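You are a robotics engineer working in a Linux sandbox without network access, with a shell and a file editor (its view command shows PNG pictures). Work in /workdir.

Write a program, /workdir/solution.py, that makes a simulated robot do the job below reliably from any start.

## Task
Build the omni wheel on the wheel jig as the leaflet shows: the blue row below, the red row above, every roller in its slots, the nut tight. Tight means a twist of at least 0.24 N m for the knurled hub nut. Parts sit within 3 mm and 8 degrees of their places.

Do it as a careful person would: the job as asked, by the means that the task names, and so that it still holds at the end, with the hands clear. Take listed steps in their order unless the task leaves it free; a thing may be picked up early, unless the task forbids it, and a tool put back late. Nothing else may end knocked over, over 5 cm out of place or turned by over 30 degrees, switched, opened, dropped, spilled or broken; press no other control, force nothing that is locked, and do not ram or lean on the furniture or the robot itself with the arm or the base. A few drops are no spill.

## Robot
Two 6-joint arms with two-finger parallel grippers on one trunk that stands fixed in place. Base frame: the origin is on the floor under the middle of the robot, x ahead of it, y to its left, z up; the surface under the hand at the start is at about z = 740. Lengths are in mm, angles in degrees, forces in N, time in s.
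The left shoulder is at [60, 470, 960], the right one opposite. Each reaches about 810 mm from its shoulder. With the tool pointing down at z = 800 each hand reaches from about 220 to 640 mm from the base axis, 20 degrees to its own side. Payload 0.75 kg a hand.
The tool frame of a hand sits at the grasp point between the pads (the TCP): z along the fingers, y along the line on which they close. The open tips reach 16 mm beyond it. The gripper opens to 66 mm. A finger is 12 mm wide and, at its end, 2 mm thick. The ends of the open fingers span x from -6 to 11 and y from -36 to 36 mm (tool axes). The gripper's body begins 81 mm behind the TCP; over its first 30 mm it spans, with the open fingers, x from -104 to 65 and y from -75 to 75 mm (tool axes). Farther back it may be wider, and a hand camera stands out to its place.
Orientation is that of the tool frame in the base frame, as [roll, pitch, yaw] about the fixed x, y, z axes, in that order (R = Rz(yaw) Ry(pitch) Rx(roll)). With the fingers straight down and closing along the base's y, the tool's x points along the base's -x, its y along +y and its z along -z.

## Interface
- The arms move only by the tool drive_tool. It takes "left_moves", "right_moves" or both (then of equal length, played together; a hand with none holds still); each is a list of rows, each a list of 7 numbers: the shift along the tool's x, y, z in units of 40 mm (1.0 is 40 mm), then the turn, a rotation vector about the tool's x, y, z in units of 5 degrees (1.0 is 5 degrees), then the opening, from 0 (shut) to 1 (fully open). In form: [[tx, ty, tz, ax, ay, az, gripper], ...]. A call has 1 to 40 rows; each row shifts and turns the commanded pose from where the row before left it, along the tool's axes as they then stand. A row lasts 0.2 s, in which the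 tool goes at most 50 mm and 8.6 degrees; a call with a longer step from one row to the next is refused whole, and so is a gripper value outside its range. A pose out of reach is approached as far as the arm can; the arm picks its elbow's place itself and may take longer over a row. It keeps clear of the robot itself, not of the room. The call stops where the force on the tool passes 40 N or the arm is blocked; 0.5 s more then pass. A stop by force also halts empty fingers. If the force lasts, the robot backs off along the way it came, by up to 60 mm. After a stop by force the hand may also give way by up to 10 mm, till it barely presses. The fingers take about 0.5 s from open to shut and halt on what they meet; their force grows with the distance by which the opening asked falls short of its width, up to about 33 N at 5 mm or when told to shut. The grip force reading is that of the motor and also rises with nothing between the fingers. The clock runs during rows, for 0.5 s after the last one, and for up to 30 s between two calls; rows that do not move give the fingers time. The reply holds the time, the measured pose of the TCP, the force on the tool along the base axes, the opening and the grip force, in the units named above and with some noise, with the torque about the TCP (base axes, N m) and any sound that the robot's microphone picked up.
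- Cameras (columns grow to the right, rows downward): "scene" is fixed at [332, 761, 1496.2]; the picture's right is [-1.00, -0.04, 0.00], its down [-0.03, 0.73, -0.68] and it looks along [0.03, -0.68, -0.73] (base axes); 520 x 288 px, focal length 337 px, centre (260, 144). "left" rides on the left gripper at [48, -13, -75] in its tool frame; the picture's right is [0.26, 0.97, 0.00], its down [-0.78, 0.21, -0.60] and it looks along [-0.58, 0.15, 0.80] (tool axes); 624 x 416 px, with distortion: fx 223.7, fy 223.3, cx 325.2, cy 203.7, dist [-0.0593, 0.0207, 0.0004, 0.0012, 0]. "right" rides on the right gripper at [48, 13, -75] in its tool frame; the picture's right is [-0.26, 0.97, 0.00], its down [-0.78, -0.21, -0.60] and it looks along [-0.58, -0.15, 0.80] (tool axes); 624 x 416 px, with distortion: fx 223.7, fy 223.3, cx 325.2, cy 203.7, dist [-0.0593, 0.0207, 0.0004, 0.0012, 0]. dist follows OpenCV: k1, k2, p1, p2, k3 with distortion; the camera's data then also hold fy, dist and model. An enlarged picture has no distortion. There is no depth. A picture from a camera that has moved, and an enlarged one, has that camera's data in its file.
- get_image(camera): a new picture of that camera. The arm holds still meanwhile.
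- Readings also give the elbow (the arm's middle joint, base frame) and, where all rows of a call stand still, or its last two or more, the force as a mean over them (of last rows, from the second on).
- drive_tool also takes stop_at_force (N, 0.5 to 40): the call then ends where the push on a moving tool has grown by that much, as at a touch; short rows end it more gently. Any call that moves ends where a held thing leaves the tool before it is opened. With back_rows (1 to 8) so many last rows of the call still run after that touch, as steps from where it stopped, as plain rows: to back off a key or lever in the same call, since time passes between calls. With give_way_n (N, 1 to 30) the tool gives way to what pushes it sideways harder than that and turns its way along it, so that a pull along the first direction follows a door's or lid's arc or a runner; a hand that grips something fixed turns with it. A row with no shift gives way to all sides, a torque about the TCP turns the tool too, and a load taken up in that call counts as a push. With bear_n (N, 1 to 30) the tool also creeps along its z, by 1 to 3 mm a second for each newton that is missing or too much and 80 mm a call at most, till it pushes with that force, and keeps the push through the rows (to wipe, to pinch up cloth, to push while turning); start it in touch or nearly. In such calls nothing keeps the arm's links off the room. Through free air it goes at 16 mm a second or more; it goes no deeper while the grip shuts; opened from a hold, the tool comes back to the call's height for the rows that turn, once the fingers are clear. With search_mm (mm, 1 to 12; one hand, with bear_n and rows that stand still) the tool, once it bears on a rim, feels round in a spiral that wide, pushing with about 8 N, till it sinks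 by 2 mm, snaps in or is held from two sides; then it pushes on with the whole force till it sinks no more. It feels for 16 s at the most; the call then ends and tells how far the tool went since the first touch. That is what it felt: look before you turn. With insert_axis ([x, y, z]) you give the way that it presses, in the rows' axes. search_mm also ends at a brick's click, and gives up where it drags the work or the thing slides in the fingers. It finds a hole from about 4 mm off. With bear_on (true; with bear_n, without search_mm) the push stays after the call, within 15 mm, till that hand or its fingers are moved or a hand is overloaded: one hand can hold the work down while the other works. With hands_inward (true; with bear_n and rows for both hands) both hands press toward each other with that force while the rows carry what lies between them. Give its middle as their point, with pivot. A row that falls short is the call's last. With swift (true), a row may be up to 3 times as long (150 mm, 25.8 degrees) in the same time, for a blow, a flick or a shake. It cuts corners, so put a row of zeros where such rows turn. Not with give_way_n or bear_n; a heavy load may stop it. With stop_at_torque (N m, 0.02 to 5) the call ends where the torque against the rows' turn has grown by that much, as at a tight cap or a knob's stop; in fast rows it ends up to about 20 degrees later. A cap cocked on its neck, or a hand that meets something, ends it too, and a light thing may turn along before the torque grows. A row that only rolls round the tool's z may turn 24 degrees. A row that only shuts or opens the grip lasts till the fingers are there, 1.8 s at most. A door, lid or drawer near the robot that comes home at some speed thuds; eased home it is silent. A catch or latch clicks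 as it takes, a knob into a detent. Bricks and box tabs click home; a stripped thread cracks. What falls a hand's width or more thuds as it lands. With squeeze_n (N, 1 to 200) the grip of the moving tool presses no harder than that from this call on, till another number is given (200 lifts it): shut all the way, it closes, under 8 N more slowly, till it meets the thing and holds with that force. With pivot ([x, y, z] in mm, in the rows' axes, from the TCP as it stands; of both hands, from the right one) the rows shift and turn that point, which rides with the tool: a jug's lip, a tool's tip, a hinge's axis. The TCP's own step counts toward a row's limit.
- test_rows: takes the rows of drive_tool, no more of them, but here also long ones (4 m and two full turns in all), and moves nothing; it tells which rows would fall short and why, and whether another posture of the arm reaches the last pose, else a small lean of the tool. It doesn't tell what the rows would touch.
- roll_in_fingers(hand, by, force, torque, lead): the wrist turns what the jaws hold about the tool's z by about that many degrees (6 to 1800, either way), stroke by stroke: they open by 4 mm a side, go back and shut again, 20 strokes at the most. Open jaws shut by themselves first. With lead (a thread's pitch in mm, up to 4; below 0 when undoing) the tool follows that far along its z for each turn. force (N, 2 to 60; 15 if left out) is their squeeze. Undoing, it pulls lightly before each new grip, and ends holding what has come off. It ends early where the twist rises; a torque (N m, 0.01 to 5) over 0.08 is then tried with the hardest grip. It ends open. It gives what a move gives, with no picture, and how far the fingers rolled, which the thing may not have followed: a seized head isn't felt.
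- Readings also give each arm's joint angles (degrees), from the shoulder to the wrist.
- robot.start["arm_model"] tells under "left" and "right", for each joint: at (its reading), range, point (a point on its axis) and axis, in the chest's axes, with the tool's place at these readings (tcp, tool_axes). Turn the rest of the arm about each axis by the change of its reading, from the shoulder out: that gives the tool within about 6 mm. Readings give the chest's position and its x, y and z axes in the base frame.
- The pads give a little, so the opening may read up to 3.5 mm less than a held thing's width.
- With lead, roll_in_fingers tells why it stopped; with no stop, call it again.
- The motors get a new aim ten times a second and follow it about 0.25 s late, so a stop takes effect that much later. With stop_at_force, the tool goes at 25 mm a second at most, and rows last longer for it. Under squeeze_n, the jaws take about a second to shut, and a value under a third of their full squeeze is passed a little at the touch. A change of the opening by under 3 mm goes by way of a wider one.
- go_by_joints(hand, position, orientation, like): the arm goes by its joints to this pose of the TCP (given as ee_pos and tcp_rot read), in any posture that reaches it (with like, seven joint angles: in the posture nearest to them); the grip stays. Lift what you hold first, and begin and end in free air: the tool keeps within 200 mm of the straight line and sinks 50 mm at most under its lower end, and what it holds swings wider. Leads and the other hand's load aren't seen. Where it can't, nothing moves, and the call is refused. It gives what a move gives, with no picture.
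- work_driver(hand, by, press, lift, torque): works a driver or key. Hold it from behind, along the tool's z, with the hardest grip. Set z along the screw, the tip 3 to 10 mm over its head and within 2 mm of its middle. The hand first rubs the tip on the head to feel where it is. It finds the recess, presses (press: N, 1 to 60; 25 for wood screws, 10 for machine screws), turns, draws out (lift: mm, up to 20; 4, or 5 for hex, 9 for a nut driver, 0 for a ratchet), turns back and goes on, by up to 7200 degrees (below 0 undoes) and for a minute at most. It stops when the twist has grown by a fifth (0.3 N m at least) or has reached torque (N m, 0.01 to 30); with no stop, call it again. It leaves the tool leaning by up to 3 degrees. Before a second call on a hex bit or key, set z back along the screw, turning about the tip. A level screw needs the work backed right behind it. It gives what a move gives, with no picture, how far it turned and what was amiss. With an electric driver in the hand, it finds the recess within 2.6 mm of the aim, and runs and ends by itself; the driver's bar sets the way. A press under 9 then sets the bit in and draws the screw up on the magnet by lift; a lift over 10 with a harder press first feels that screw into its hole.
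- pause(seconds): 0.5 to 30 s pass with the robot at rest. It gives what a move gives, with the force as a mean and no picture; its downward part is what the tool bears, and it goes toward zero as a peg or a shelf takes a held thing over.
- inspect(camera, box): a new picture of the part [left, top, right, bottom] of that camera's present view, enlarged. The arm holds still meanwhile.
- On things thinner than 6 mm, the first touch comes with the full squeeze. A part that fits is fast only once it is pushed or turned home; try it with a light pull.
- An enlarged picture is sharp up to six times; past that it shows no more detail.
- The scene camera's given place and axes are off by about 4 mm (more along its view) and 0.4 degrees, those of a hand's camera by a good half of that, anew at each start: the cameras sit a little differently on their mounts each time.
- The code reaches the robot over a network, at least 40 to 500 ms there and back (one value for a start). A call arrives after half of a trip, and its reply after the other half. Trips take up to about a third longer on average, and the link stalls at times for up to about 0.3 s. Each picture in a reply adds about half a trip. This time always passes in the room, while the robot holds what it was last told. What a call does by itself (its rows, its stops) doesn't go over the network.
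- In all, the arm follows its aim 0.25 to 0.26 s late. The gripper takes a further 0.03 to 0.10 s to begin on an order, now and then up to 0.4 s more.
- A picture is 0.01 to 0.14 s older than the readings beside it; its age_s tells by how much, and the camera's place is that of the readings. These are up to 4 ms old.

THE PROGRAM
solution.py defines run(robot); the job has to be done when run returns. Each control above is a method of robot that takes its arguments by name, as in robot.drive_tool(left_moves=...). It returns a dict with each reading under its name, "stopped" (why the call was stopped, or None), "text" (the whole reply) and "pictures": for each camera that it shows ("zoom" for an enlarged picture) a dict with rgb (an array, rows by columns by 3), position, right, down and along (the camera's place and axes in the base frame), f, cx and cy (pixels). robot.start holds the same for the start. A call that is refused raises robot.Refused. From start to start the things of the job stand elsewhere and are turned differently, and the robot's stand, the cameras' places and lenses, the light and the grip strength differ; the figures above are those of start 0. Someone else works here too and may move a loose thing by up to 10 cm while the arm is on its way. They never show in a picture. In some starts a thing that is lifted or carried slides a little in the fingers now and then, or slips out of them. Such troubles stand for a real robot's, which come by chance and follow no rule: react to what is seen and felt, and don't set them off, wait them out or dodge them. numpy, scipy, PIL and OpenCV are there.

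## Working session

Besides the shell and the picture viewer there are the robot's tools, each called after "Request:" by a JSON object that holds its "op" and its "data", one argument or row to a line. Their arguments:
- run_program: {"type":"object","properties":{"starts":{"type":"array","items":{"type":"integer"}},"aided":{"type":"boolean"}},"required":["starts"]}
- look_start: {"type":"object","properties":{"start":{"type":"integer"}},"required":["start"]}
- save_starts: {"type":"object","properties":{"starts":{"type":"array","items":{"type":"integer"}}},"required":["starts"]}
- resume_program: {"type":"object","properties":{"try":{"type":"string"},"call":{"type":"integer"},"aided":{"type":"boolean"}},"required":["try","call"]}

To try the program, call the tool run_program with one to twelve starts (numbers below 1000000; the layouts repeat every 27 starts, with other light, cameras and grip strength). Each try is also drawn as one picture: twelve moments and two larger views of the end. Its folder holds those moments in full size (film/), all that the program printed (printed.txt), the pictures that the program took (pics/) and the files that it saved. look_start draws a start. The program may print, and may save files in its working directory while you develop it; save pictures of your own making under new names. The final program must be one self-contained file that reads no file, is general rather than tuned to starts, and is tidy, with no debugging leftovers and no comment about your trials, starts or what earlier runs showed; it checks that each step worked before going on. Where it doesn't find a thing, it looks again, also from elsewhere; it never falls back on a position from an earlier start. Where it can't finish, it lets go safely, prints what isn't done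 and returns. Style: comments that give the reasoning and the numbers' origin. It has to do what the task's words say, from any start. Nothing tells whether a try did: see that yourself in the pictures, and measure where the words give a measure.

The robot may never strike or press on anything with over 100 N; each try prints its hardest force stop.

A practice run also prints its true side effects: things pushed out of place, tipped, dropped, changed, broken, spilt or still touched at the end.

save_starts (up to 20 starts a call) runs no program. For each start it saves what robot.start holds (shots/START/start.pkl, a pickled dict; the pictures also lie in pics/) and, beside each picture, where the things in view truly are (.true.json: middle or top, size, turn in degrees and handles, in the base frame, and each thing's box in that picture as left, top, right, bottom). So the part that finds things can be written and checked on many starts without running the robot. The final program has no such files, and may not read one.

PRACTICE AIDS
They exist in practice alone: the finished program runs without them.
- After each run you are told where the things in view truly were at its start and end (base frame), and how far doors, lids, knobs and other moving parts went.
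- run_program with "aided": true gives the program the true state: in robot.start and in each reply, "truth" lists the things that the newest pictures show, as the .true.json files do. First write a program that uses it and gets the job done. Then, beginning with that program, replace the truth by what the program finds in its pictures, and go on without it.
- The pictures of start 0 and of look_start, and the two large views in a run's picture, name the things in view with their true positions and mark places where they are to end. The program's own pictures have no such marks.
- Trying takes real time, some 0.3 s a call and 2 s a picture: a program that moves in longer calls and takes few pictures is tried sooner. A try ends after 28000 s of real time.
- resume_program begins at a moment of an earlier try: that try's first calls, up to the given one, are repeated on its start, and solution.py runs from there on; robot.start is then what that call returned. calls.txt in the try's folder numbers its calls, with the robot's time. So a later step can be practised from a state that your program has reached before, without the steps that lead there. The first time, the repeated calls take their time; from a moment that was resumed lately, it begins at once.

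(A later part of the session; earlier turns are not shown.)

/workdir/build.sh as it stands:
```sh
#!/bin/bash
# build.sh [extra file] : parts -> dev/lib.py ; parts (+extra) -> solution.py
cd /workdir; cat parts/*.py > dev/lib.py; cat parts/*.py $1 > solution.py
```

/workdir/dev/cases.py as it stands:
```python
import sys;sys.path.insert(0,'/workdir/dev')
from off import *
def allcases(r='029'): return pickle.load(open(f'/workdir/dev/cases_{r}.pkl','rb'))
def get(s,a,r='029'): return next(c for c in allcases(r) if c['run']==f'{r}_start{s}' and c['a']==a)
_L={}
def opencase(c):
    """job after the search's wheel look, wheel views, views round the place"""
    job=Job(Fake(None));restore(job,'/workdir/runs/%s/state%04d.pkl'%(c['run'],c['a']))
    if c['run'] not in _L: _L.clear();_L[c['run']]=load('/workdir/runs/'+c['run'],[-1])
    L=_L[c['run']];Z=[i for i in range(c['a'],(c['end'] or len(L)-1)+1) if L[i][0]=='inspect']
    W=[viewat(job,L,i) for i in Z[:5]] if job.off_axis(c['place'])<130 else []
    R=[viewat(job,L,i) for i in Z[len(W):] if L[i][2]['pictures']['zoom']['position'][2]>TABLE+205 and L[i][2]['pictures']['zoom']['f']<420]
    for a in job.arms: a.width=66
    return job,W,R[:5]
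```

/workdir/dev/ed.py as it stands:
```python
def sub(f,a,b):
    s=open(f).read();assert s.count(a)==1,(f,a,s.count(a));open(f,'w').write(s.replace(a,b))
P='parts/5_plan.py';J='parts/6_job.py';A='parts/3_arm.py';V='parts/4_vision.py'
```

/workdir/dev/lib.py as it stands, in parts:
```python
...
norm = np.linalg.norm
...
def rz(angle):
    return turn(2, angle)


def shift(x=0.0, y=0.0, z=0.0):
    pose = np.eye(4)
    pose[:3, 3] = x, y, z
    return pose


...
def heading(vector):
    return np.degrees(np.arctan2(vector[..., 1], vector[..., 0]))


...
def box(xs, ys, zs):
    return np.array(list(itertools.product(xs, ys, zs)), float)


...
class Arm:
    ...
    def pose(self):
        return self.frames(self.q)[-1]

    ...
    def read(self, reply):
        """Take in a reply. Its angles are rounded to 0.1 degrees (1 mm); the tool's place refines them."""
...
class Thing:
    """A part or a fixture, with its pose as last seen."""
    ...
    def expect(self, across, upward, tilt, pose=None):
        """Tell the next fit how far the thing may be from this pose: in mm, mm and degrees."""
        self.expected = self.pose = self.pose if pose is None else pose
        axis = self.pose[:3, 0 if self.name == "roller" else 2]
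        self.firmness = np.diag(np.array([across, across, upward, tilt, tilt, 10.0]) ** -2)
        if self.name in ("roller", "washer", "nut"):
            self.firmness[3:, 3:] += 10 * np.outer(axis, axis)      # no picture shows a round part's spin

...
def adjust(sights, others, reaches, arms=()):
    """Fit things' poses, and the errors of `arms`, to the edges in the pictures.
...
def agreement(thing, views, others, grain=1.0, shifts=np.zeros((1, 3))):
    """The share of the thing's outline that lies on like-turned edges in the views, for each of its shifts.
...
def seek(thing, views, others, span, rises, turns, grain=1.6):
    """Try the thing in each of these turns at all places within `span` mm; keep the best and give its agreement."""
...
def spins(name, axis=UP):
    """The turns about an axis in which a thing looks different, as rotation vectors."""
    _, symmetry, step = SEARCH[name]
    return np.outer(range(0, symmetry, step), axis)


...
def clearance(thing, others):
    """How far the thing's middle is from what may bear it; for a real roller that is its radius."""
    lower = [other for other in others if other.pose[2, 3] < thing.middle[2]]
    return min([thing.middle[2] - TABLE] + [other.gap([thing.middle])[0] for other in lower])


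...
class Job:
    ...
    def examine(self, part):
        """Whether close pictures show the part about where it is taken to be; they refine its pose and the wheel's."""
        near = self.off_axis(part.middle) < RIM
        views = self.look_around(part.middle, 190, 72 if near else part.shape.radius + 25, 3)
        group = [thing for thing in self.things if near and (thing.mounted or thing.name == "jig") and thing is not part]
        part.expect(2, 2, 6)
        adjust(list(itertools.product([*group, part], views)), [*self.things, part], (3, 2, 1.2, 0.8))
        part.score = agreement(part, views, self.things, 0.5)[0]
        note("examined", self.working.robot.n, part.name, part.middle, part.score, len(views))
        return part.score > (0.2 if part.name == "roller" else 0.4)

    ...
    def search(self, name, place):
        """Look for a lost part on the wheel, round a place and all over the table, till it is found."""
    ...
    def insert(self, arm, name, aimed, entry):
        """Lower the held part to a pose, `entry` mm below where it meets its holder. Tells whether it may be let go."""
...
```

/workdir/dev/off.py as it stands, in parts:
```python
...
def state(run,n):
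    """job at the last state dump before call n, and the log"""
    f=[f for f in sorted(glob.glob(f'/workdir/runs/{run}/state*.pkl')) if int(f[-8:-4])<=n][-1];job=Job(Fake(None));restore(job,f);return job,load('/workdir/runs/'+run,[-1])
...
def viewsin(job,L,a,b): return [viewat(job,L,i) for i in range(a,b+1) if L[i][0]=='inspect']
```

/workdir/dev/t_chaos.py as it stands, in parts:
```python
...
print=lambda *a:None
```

```bash
cd /workdir && ls runs | tail -30; grep -n "examined .* roller \[69[0-9.]* -39" runs/0*/notes.txt | head -20; cat dev/t_cases.py dev/off.py
```

```text
025_start10
026_start10
027_start18
027_start19
027_start27
027_start28
027_start29
027_start31
027_start33
027_start37
027_start38
027_start39
027_start40
027_start44
028_start0
028_start1
028_start2
028_start3
028_start4
028_start5
028_start8
028_start9
029_start0
029_start1
029_start13
029_start15
029_start16
029_start3
029_start5
029_start9
runs/024_start4/notes.txt:24:examined 139 roller [697.3 -395.1 752.7] 0.53 3
runs/027_start31/notes.txt:24:examined 142 roller [696.6 -395.7 751.3] 0.28 3
runs/027_start31/notes.txt:28:examined 316 roller [696.6 -395.5 751.6] 0.24 3
runs/027_start31/notes.txt:308:examined 1040 roller [695.9 -395.4 752.5] 0.56 3
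runs/028_start4/notes.txt:25:examined 152 roller [697.4 -395.4 751.1] 0.25 3
runs/028_start4/notes.txt:28:examined 317 roller [696.3 -395.1 752.3] 0.56 3
import sys;sys.path.insert(0,'/workdir/dev')
from cases import *
def show(F): return ' '.join('%s t%.0f %.2f'%(f.middle.round().astype(int),np.degrees(np.arccos(min(1,f.pose[2,2]))),f.score) for f in F[:1])
for w in sys.argv[2:]:
    s,a=map(int,w.split('/'));c=get(s,a,sys.argv[1]);job,W,R=opencase(c);name=c['name'];t=time.time();out=[]
    if W: out+=['W',show(find(name,wheel_guesses(name,job.things),W,job.things,1))]
    if len(R)==5:
        bare=(job.bare&(job.relief().maps[0]<=TABLE))[::2,::2];out+=['| T',show(find(name,table_guesses(name,Overview(R,bare),job.things),R+W,job.things,1))]
    F=find(name,fallen_guesses(name,c['place'],job.things),R+W,job.things,1);out+=['| F',show(F),'%.0fs'%(time.time()-t)]
    if F and F[0].score>.3 and name!='hub':
        p=F[0];job.things.append(p);m=plan(job.arms,p,None,job.relief(p),job.bare,job.future(p),0);out+=['cost %.0f'%m.cost]
    print(w,name,*[x.astype(int) for x in c['truth'][:1]],*out,flush=True)
import sys,pickle,time,json,glob;sys.path.insert(0,'/workdir/dev')
import lib
from lib import *
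from logw import *
exec(open('/workdir/dev/t_common.py').read())
def note(*w):
    if w: print(*map(fmt,w))
lib.note=note
np.set_printoptions(precision=2,suppress=True,linewidth=200)
def replay(d,pics=True):
    L=load(d,pics);arms={s:Arm(Fake(L[0][2]),s) for s in('left','right')};views=[]
    for a in arms.values():
        if a.side in L[0][2]['pictures']: a.read(L[0][2]);a.know_camera(L[0][2]['pictures'][a.side])
    for i,(n,kw,r) in enumerate(L):
        if n=='inspect' and kw['camera'] in arms:
            if 'rgb' in r['pictures']['zoom']:
                v=View(arms[kw['camera']],r['pictures']['zoom']);v.n=i;v.truth=r.get('truth');views.append(v)
        elif n=='get_image' and kw['camera'] in arms: arms[kw['camera']].know_camera(r['pictures'][kw['camera']])
        elif 'left_ee_pos' in r:
            for a in arms.values(): a.read(r)
    return list(arms.values()),views,L
def truth(s):
    D={}
    for f in glob.glob(f'/workdir/shots/{s%27}/pics/*.true.json'):
        for t in json.load(open(f))['things']: D[(t['name'],tuple(t['centre']))]=t
    return list(D.values())
def save(name,im): cv2.imwrite(name,np.ascontiguousarray(im[...,::-1]))
def tile(ims,cols,sc=1):
    h=max(i.shape[0] for i in ims);w=max(i.shape[1] for i in ims);M=np.zeros((h*((len(ims)+cols-1)//cols),w*cols,3),np.uint8)
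    for k,i in enumerate(ims): M[k//cols*h:k//cols*h+i.shape[0],k%cols*w:k%cols*w+i.shape[1]]=i
    return cv2.resize(M,None,fx=sc,fy=sc,interpolation=cv2.INTER_AREA)
def mosaic(views,z=748,step=1.5):
    g=level_grid(BENCH,z,step);S=[]
    for v in views:
        im,ok=v.from_above(g);im=im.astype(np.float32);im[~ok]=np.nan;S.append(im)
    import warnings;warnings.simplefilter('ignore')
    return np.nan_to_num(np.nanmedian(S,0)).astype(np.uint8)[::-1]
def draw(view,things,others=(),n=260,up=1):
    im=cv2.resize(view.rgb,None,fx=up,fy=up,interpolation=cv2.INTER_CUBIC)
    for t in things:
        P,N=visible_edges(t,view,others,n);o=[1]*len(P)
        for (u,v),oo in zip((view.pixels(P)+.5)*up-.5,o):
            if 0<=u<im.shape[1]-1 and 0<=v<im.shape[0]-1: im[int(round(v)),int(round(u))]=(0,255,0) if oo else (255,0,255)
    return im
def crop(view,thing,things=None,size=400,margin=1.15,n=260,others=()):
    import copy
    c=view.pixels(thing.middle);C=view.pixels(apply(thing.pose,np.concatenate(thing.shape.solids)));c=(C.min(0)+C.max(0))/2;r=np.abs(C-c).max()*margin;k=size/2/r
    M=np.array([[k,0,size/2-k*c[0]],[0,k,size/2-k*c[1]]]);v=copy.copy(view)
    v.rgb=cv2.warpAffine(view.rgb,M,(size,size),flags=cv2.INTER_CUBIC);v.free=cv2.warpAffine(view.free,M,(size,size));v.f=view.f*k;v.centre=view.centre*k+M[:,2]
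    return draw(v,[thing] if things is None else things,others,n)
def scene(s,run='014'):
    arms,views,L=replay(f'/workdir/runs/{run}_start{s}');views=views[:48];E,T=pickle.load(open(f'/workdir/dev/found{s}.pkl','rb'))
    for a,e in zip(arms,E): a.errors=e
    for v in views: v.update()
    return arms,views,[Thing(n,p) for n,p in T]
def aims(d):
    """per drive call: n, side, aim, q, time, rows"""
    L=load(d,False);A={s:Arm(Fake(L[0][2]),s) for s in('left','right')};out=[]
    for i,(n,kw,r) in enumerate(L):
        if n=='go_by_joints':
            a=A[kw['hand']];a.command=shift(*kw['position']);a.command[:3,:3]=Rotation.from_euler('xyz',kw['orientation'],degrees=True).as_matrix()
        if n=='drive_tool' and 'time' in r:
            s='left' if 'left_moves' in kw else 'right';a=A[s];a.read(r)
            if a.command is None: continue
            for row in kw[s+'_moves']: a.command=a.command@nudge(np.eye(4),np.array(row[:6])*[40,40,40,5,5,5])
            out.append((i,s,a.joints(a.command,False),a.q,r['time'],len(kw[s+'_moves']),a.jacobian(a.q),r))
            if r['stopped']: a.command=a.pose
    return out
def state(run,n):
    """job at the last state dump before call n, and the log"""
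    f=[f for f in sorted(glob.glob(f'/workdir/runs/{run}/state*.pkl')) if int(f[-8:-4])<=n][-1];job=Job(Fake(None));restore(job,f);return job,load('/workdir/runs/'+run,[-1])
def viewat(job,L,i):
    n,kw,r=L[i];a=job.arms[kw['camera']=='right'];a.read(next(x[2] for x in L[i::-1] if 'left_ee_pos' in x[2]));p=dict(r['pictures']['zoom']);p['rgb']=cv2.imread(p['file'])[...,::-1].copy();return View(a,p)
def viewsin(job,L,a,b): return [viewat(job,L,i) for i in range(a,b+1) if L[i][0]=='inspect']
```

```bash
cd /workdir && sed -n 15,32p runs/027_start31/notes.txt; sed -n 305,312p runs/027_start31/notes.txt; ls runs/027_start31/state*.pkl | head -5; cat > /tmp/t1.py <<'E'
import sys;sys.path.insert(0,'/workdir/dev')
from off import *
for run,n in (('027_start31',142),('027_start31',316),('027_start31',1040),('028_start4',152),('028_start4',317)):
    F=sorted(glob.glob(f'/workdir/runs/{run}/state*.pkl'));m=max(n,int(F[0][-8:-4]))
    job,L=state(run,m);V=viewsin(job,L,n-12,n)[-3:]
    others=[t for t in job.things if norm(t.middle-[696,-395,751])>10]
    out=[]
    for yaw in range(0,180,15):
        t=Thing('roller',shift(696.6,-395.5,751.5)@rz(yaw));t.expect(2,2,6);adjust([(t,v) for v in V],others+[t],(3,2,1.2,.8));out.append('%d:%.2f'%(heading(t.pose[:,0]),agreement(t,V,others,.5)[0]))
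    t=Thing('roller',shift(696.6,-395.5,751.5)@rz(77));seek(t,V,others,4,(-2,0,2),spins('roller'),1.4);t.expect(2,2,6);adjust([(t,v) for v in V],others+[t],(3,2,1.2,.8))
    print(run,n,*out,'| seek',heading(t.pose[:,0]),agreement(t,V,others,.5)[0],t.middle)
E
OMP_NUM_THREADS=1 python3 /tmp/t1.py
```

```text
found roller [408.3 -49.1 750.8] 0.54
found roller [309.7 -319.3 750.9] 0.53
found roller [661.7 -227.4 751.1] 0.46
found roller [407.1 -238.0 759.1] 0.45
found roller [475.2 -89.9 760.9] 0.38
found roller [576.0 -402.0 751.3] 0.37
examined 119 roller [688.5 -338.6 752.8] 0.64 3
found roller [688.5 -338.6 752.8] 0.64
examined 130 roller [484.6 441.8 746.4] 0.14 3
examined 142 roller [696.6 -395.7 751.3] 0.28 3
examined 153 roller [484.6 411.0 749.4] 0.07 3
examined 163 roller [419.0 387.0 748.2] 0.01 3
socket [51.8 19.1] 0.48 [0.0 0.0 0.0 -0.1 0.2 -0.0]
examined 316 roller [696.6 -395.5 751.6] 0.24 3
examined 326 roller [474.9 -72.0 772.6] 0.00 3
examined 337 roller [483.1 412.7 749.0] 0.04 3
examined 346 roller [418.7 411.0 752.2] 0.10 3
#### STATE 0 call 346 wall 773 cpu 100 mem 385
examined 894 roller [550.8 -64.3 766.4] 0.02 3
examined 905 roller [550.0 -31.4 757.1] 0.06 3
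examined 916 roller [477.3 -35.9 762.4] -0.06 3
examined 1040 roller [695.9 -395.4 752.5] 0.56 3
found roller [695.9 -395.4 752.5] 0.56
#### STATE 8 call 1040 wall 1817 cpu 245 mem 385
#### STATE 8 call 1040 wall 1817 cpu 245 mem 385
== plan 1040 blue cover [412.6 295.0 747.4] left 4.99 38 True [36.0 36.3]
runs/027_start31/state0346.pkl
runs/027_start31/state0420.pkl
runs/027_start31/state0462.pkl
runs/027_start31/state0577.pkl
runs/027_start31/state0618.pkl
027_start31 142 0:0.56 2:0.48 26:0.17 37:0.15 54:0.12 70:0.05 91:0.03 108:0.09 122:0.10 136:0.09 153:0.19 178:0.55 | seek 179.92611342934202 0.554989373457327 [ 695.85 -395.38  752.39]
027_start31 316 0:0.55 1:0.50 26:0.18 39:0.16 55:0.11 70:0.06 91:0.04 107:0.10 122:0.09 134:0.11 152:0.18 178:0.55 | seek 179.80963293234728 0.5508785322879801 [ 695.77 -395.44  752.29]
027_start31 1040 0:0.57 7:0.28 27:0.15 39:0.15 59:0.11 69:0.10 94:0.05 109:0.08 120:0.09 134:0.09 153:0.15 177:0.53 | seek 179.4793438568293 0.556326772741075 [ 695.87 -395.39  752.49]
028_start4 152 0:0.54 2:0.46 23:0.18 40:0.16 57:0.11 72:0.06 91:0.04 108:0.11 124:0.07 132:0.04 152:0.16 178:0.54 | seek 179.51438086600098 0.5504469199566491 [ 696.72 -395.11  752.12]
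028_start4 317 0:0.56 13:0.21 26:0.14 39:0.14 57:0.12 69:0.10 93:0.09 107:0.09 121:0.11 133:0.10 152:0.13 178:0.51 | seek 179.7952131259595 0.5347858384122345 [ 696.29 -395.09  752.34]
```

```bash
cd /workdir && cat > /tmp/t2.py <<'E'
import sys,re;sys.path.insert(0,'/workdir/dev')
from off import *
for d in sorted(glob.glob('/workdir/runs/02[478]_start*')):
    run=d.split('/')[-1];N=open(d+'/notes.txt').read().split('\n');F=sorted(glob.glob(d+'/state*.pkl'))
    for i,l in enumerate(N):
        m=re.match(r'examined (\d+) roller \[(.*)\] (\S+) 3',l)
        if m and not N[i+1].startswith('   sits'):
            n=int(m[1]);P=np.array(m[2].split(),float)
            job,L=state(run,max(n,int(F[0][-8:-4])));V=viewsin(job,L,n-12,n)[-3:]
            others=[t for t in job.things if norm(t.middle-P)>10 or t.name!='roller']
            t=Thing('roller',shift(*P));seek(t,V,others,4,(-2,0,2),spins('roller'),1.4);t.expect(2,2,6);adjust([(t,v) for v in V],others+[t],(3,2,1.2,.8))
            print(run,n,P,m[3],'-> %.2f'%agreement(t,V,others,.5)[0],'clear %.1f'%clearance(t,others),flush=True)
E
OMP_NUM_THREADS=1 timeout 500 python3 /tmp/t2.py | awk '{print}' > /tmp/t2.txt; wc -l /tmp/t2.txt; python3 - <<'E'
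import re
R=[(float(re.search(r'\] (\S+) ->',l)[1]),float(re.search(r'-> (\S+)',l)[1]),l.strip()) for l in open('/tmp/t2.txt')]
for a,b,l in sorted(R,key=lambda r:-r[1]):
    if b>0.17 and a<0.45: print(l)
E
```

```text
140 /tmp/t2.txt
027_start38 596 [511.4   7.5 786.5] 0.21 -> 0.57 clear 11.9
027_start31 142 [ 696.6 -395.7  751.3] 0.28 -> 0.56 clear 12.4
027_start31 316 [ 696.6 -395.5  751.6] 0.24 -> 0.55 clear 12.3
028_start4 152 [ 697.4 -395.4  751.1] 0.25 -> 0.54 clear 12.2
027_start29 462 [477.5 163.1 785.4] 0.16 -> 0.45 clear 10.8
024_start10 115 [550.  164.7 761.7] 0.43 -> 0.44 clear 11.4
024_start11 116 [471.3  63.4 761.1] 0.37 -> 0.37 clear 11.7
024_start4 905 [532.4 -83.9 812. ] 0.10 -> 0.33 clear 12.4
024_start7 119 [ 641.5 -186.7  753.6] 0.33 -> 0.30 clear 11.5
024_start10 1753 [693.7 188.1 754. ] 0.28 -> 0.29 clear 15.0
024_start6 1498 [546.9  -3.1 818.1] 0.21 -> 0.26 clear 9.9
024_start10 937 [678.4 186.9 752.6] 0.04 -> 0.25 clear 14.6
024_start6 1466 [548.1  -3.5 813. ] 0.08 -> 0.25 clear 10.9
024_start6 205 [485.3 -66.2 752.4] 0.29 -> 0.24 clear 12.0
027_start29 1097 [509.4 102.9 760.4] -0.06 -> 0.24 clear 12.2
024_start6 384 [485.1 -66.  752.2] 0.19 -> 0.23 clear 12.0
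024_start6 143 [485.  -65.7 753.4] 0.20 -> 0.22 clear 11.8
024_start6 1243 [507.2  36.5 789.7] 0.18 -> 0.22 clear 10.9
024_start6 769 [485.8 -66.  753.2] 0.09 -> 0.21 clear 12.5
024_start11 1471 [473.5  46.5 813.7] 0.19 -> 0.20 clear 11.5
024_start14 918 [528.5 227.4 814.6] 0.18 -> 0.20 clear 11.8
024_start6 273 [484.2 -65.5 753.1] 0.12 -> 0.18 clear 11.9
```

```bash
cd /workdir && python3 - <<'E'
exec(open('dev/ed.py').read())
sub(J,'''        part.expect(2, 2, 6)
        adjust(list(itertools.product''','''        if part.name == "roller" and part not in self.things:      # Seen from afar, its heading is only a rough one.
            seek(part, views, self.things, 3, [0], box([0], [0], range(-30, 31, 6)), 1.0)
        part.expect(2, 2, 6)
        adjust(list(itertools.product''')
E
grep -v '^\s*note(' parts/*.py | awk -F: '{f=$1; sub(/^[^:]*:/,""); if (length($0)>120) print f": "length($0)": "$0}' ; cat dev/t_dry.py
```

```text
parts/3_arm.py: 132:             rows = int(max((norm(change.reshape(2, 2, 3), axis=2) / [36, 6.5]).max(), np.abs(aim - aims[-1]).max() / 8) / speed) + 1
parts/3_arm.py: 122:         wanted = tip_step(self.goal, goal) + tip_step(self.pose, self.goal).clip(-8, 8) * [across, across, across, upward]
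parts/4_vision.py: 124:             dx, dy = [cv2.Sobel(cv2.GaussianBlur(tones, (0, 0), 0.6), -1, *order, scale=0.25) for order in ((1, 0), (0, 1))]
parts/4_vision.py: 123:             self.fields[level] = (np.dstack([xx - yy, 2 * xy]) / (xx + yy + 0.5)[..., None] * 127 + 128.5).astype(np.uint8)
parts/4_vision.py: 121:         errors -= np.linalg.solve(slope * weight @ slope.T + np.eye(len(errors)), slope * weight @ miss.ravel() + errors)
parts/4_vision.py: 123:         if other is not thing and norm(np.cross(other.middle - view.eye, sight)) < other.shape.radius + thing.shape.radius:
parts/4_vision.py: 121:     return sorted(showing, key=lambda view: norm(point - view.eye) ** 3 / view.f / (view.eye[2] - point[2]) ** 2)[:count]
parts/4_vision.py: 121:     if thing.name in PLATES:        # Over green, their own colour counts twice or more; the wood's red counts 1.3 times.
parts/4_vision.py: 122:             thing.score = seek(thing, best, wheel if name == "roller" else (), span, rises, turns, 2.2 if coarse else 1.4)
parts/4_vision.py: 124:             if 7.5 < clearance(thing, others) < 15 + abs(lean) / 20 if name == "roller" else plausible(thing, best, others):
parts/4_vision.py: 130:     sights = [(thing, view) for thing in things for view in best_views(views, thing.middle, 20 if thing.shape.radius > 30 else 8)]
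parts/5_plan.py: 122:     yellow = cv2.morphologyEx((overview.blue < -0.25).astype(np.uint8), cv2.MORPH_OPEN, round_kernel(6))   # less the tape
parts/5_plan.py: 133:             cv2.fillConvexPoly(self.maps[0], cv2.convexHull((solid[:, :2] - BENCH[::2]).round().astype(np.int32)), solid[:, 2].max())
parts/5_plan.py: 131:     points = np.concatenate([box(np.linspace(x0, x1, 4), (y0 + width / 2, y1 + width / 2), [z]) for z, x0, x1, y0, y1 in sections])
parts/5_plan.py: 123: BODY = np.concatenate([box(*[np.linspace(a, b, int((b - a) / 20) + 2) for a, b in (xs, ys)], zs) for xs, ys, zs in BLOCKS])
parts/5_plan.py: 125:     cost = np.where(spare > 0, (lean / 25) ** 2 + (np.maximum(20 - spare, 0) / 9) ** 2 + 4 * np.maximum(1.5 - spare, 0), FAR)
parts/5_plan.py: 126:                 cost = cost + (rise / 7) ** 3 + FAR * (rise > 19) + (poses[:, 2, 0] / 0.1) ** 2 + (poses[:, 2, 0] / 0.15) ** 4
parts/5_plan.py: 124:     efforts = [(np.maximum(np.abs(norm(grid[..., :2] - arm.shoulder[:2], axis=2) - 480) - 80, 0) / 70) ** 2 for arm in arms]
parts/6_job.py: 127:                                     [(name, "hub", seat)] + [("roller", name, pocket) for pocket in POCKETS if "disc" in name]]
parts/6_job.py: 121:         group = [thing for thing in self.things if near and (thing.mounted or thing.name == "jig") and thing is not part]
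parts/6_job.py: 124:             guesses = [*wheel_guesses(name, self.things), *(table_guesses(name, overview, self.things) if overview else ())]
parts/6_job.py: 136:             elif self.lack(thing.name) and thing.score > 0.12 and all(norm(thing.middle - other.middle) > 2 for other in self.doubtful):
parts/6_job.py: 122:         """A roller on the black jig agrees no better than that plate's corners do, so it has to wait for better finds."""
parts/6_job.py: 125:         on_hub, others, fits = inv(self.the("hub").pose) @ top.pose, [thing for thing in self.things if thing is not top], []
parts/6_job.py: 124:         tipped = [nudge(foot, np.r_[0, 0, 0.25 * norm(tilt), tilt]) @ on_hub for tilt in box(*[range(-24, 25, 6)] * 2, [0])]
parts/6_job.py: 126:             outward = unit((part.middle - self.the("jig").middle)[:2]) * self.under_rim(part)      # or it would tip the wheel
parts/6_job.py: 122:         arm.rise(max(self.relief().depth((arm.pose @ inv(self.grasp))[None, :3, 3]), 8) + 18)      # off a post or the hub
parts/6_job.py: 125:         places = [Options(arm, "roller", grasps("roller"), seat, self.relief(*parts), NARROW_GAP, True) for arm in self.arms]
parts/6_job.py: 121:                 arm.follow([arm.joints(nudge(askew, share * way) @ self.grasp) for share in np.linspace(0.2, 1, 5)], 0.3)
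# offline dry run: recorded survey pictures, ideal arm, no vision afterwards
import sys;sys.path.insert(0,'/workdir/dev')
from off import *
class Sim:
    class Refused(Exception): pass
    def __init__(s): s.n=0;s.t=0;s.w={'left':66,'right':66};s.turned=0
    def reply(s,a):
        s.n+=1;s.t+=1;q=a.joints(a.cmd,False);q=q-a.lag(q,1);T=a.frames(q,False)[-1]
        if near_trunk(a,a.joints(a.cmd,False)) : print('NEAR TRUNK')
        return {a.side+'_joint angles':np.insert(q*a.signs,2,0),a.side+'_ee_pos':T[:3,3],a.side+'_gripper_width':s.w[a.side],a.side+'_grip_force':0,a.side+'_ft_torque':[0,0,max(0,s.turned-2100)*.0045],'stopped':None,'text':''}
    def pause(s,seconds): return s.reply(job.working)
    def go_by_joints(s,hand,position,orientation,like):
        a=A[hand];a.cmd=shift(*position);a.cmd[:3,:3]=Rotation.from_euler('xyz',orientation,degrees=True).as_matrix();return s.reply(a)
    def drive_tool(s,**k):
        a=A['left' if 'left_moves' in k else 'right']
        for r in k[a.side+'_moves']:
            st=np.array(r[:6])*ROW;s.t+=.2
            if norm(st[:3])>50 or norm(st[3:])>8.6: print('LONG ROW',st);traceback.print_stack(limit=5)
            a.cmd=a.cmd@nudge(np.eye(4),st);s.w[a.side]=r[6]*66 or s.hold-1
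            if r[6]==0 and not job.steps: s.turned+=norm(st[3:])
            q=a.joints(a.cmd,False)
            if q[1]>69.5 or q[4]<12 or q[2]<20 or abs(q[5])>175: print('LIMIT',q.round())
        return s.reply(a)
for st in sys.argv[1:]:
    arms,views,L=replay(f'/workdir/runs/{st}',range(110));R=Sim();job=Job(R);job.arms=arms;A={a.side:a for a in arms};t0=time.time()
    for a in arms: a.robot=R;a.begin=lambda a=a:a.start_at(PARKED)
    job.scan=lambda s:views[:48];job.look_around=lambda p,*a:best_views(views[:48],p,5)
    def look(point,d,r,c):
        arm=min(arms,key=lambda arm: norm(arm.shoulder - point));V=viewpoints(arm,point,d,c,job.relief())
        if len(V)<c: print('few views',point,len(V))
        for t in V: job.travel(arm,arm.joints(t),TABLE+90)
    def examine(p):
        look(p.middle,190,0,3)
        if p not in job.things: print('doubtful',p.name,p.middle,p.score);p.score=.5
        return True
    job.examine=examine;job.inspect_wheel=lambda:[];job.observe=lambda *a:1;job.feel=lambda a:None
    pick=job.pick
    def pk(part,move): R.hold=move.width;pick(part,move)
    job.pick=pk
    out=[]
    def nt(*w):
        if w and w[0]=='== plan': out.append('%s%s%.0f%s'%(w[2][0],w[4][0].upper(),w[5],'' if w[7] else '*'))
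        elif w and w[0] in('TROUBLE','== stroke','socket'): note(*w)
        elif w and w[0]=='found': out.append('%s%.0f'%(w[1][0],w[3]*100))
        if w and w[0]=='TROUBLE': print(' '.join(out));pickle.dump(dict(things=[(t.name,t.pose,t.mounted) for t in job.things],clutter=job.clutter,bare=job.bare,err=[a.errors for a in arms],k=len(STEPS)-len(job.steps)),open('/tmp/stuck.pkl','wb'));sys.exit()
    lib.note=nt
    job.build();job.withdraw();print(st,' '.join(out),'calls',R.n,'sim',round(R.t),'cpu %.0f'%(time.time()-t0),'mem',resource.getrusage(0).ru_maxrss//1000,job.twist)
```

```bash
cd /workdir && rm -rf dev/parts_v5 && cp -r parts dev/parts_v5 && ./build.sh "dev/t_common.py dev/t_job.py" && export OMP_NUM_THREADS=1 && cat dev/t_survey.py && (timeout 400 python3 dev/t_dry.py 024_start6 027_start31 > /tmp/dry_a.txt 2>&1 &) ; timeout 400 python3 dev/t_survey.py 027_start18 027_start29 027_start33 024_start10 > /tmp/sur_a.txt 2>&1; sleep 60; cat /tmp/dry_a.txt /tmp/sur_a.txt
```

```text
import sys;sys.path.insert(0,'/workdir/dev')
from off import *
for st in sys.argv[1:]:
    arms,views,L=replay(f'/workdir/runs/{st}',range(110));job=Job(Fake(None));job.arms=arms;t0=time.time();out=[]
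    job.scan=lambda s:views[:48]
    def examine(p): out.append('?%s%.0f'%(p.name[0],p.score*100));p.score=0
    job.examine=examine
    lib.note=lambda *w: out.append('%s%.0f'%(w[1][0],w[3]*100)) if w and w[0]=='found' and w[3]<.4 else 0
    job.survey();print(st,{n:job.lack(n) for n in SHAPES if job.lack(n) and n!='socket'},*out,'%.0fs'%(time.time()-t0),resource.getrusage(0).ru_maxrss//1000,flush=True)
    del views,L,job
doubtful roller [ 632.92 -306.75  751.57] 0.289093472767309
socket [15.3 52.3] 90.37 [0.0 0.1 0.0 -0.0 0.1 -0.0]
== stroke 782 right 14.78 90 36.00
024_start6 j62 t69 b39 b50 r48 r45 b42 n85 w79 h53 r55 r54 r54 r53 r50 r48 r44 r42 r41 r38 r36 r50 rR19* rL7* hR2 bL3 rL4 rR3 rR5 rL8 rR8 rL9 bL2 rL3 rR8 rR8 rR11* rL4 rR5 rR4 rR16 rL2 wL4 nR3 calls 1027 sim 2717 cpu 88 mem 399 0.383073531962113
doubtful roller [ 686.54 -336.84  752.97] 0.24213531864065413
doubtful roller [484.13 440.82 748.49] 0.1783765381169226
socket [61.9 19.2] 0.31 [-0.1 -0.1 0.1 -0.2 0.3 -0.2]
== stroke 737 right 11.33 105 30.00
027_start31 j71 t68 b42 b54 b51 r49 r47 w80 n73 h49 r58 r57 r56 r55 r54 r53 r46 r45 r38 r37 r50 r50 rR19* rR6* hL5 bR4 rR5 rR7 rL5 rR3 rR3 rR12 bL5 rL10 rR5 rL5 rR3 rR5 rR15 rR9 rL4 wR3 nR1 calls 950 sim 2491 cpu 77 mem 438 0.3837131078396184
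027_start18 {} b27 r36 r40 r39 48s 392
027_start29 {'roller': 1} ?r34 ?r23 ?r19 ?r18 ?r17 ?r17 ?r25 ?r18 58s 395
027_start33 {} b38 r40 ?r34 ?r18 ?r17 ?r16 ?r12 r40 55s 396
024_start10 {'roller': 1} b32 r37 r39 r38 ?r34 ?r14 ?r13 ?r13 55s 401
```

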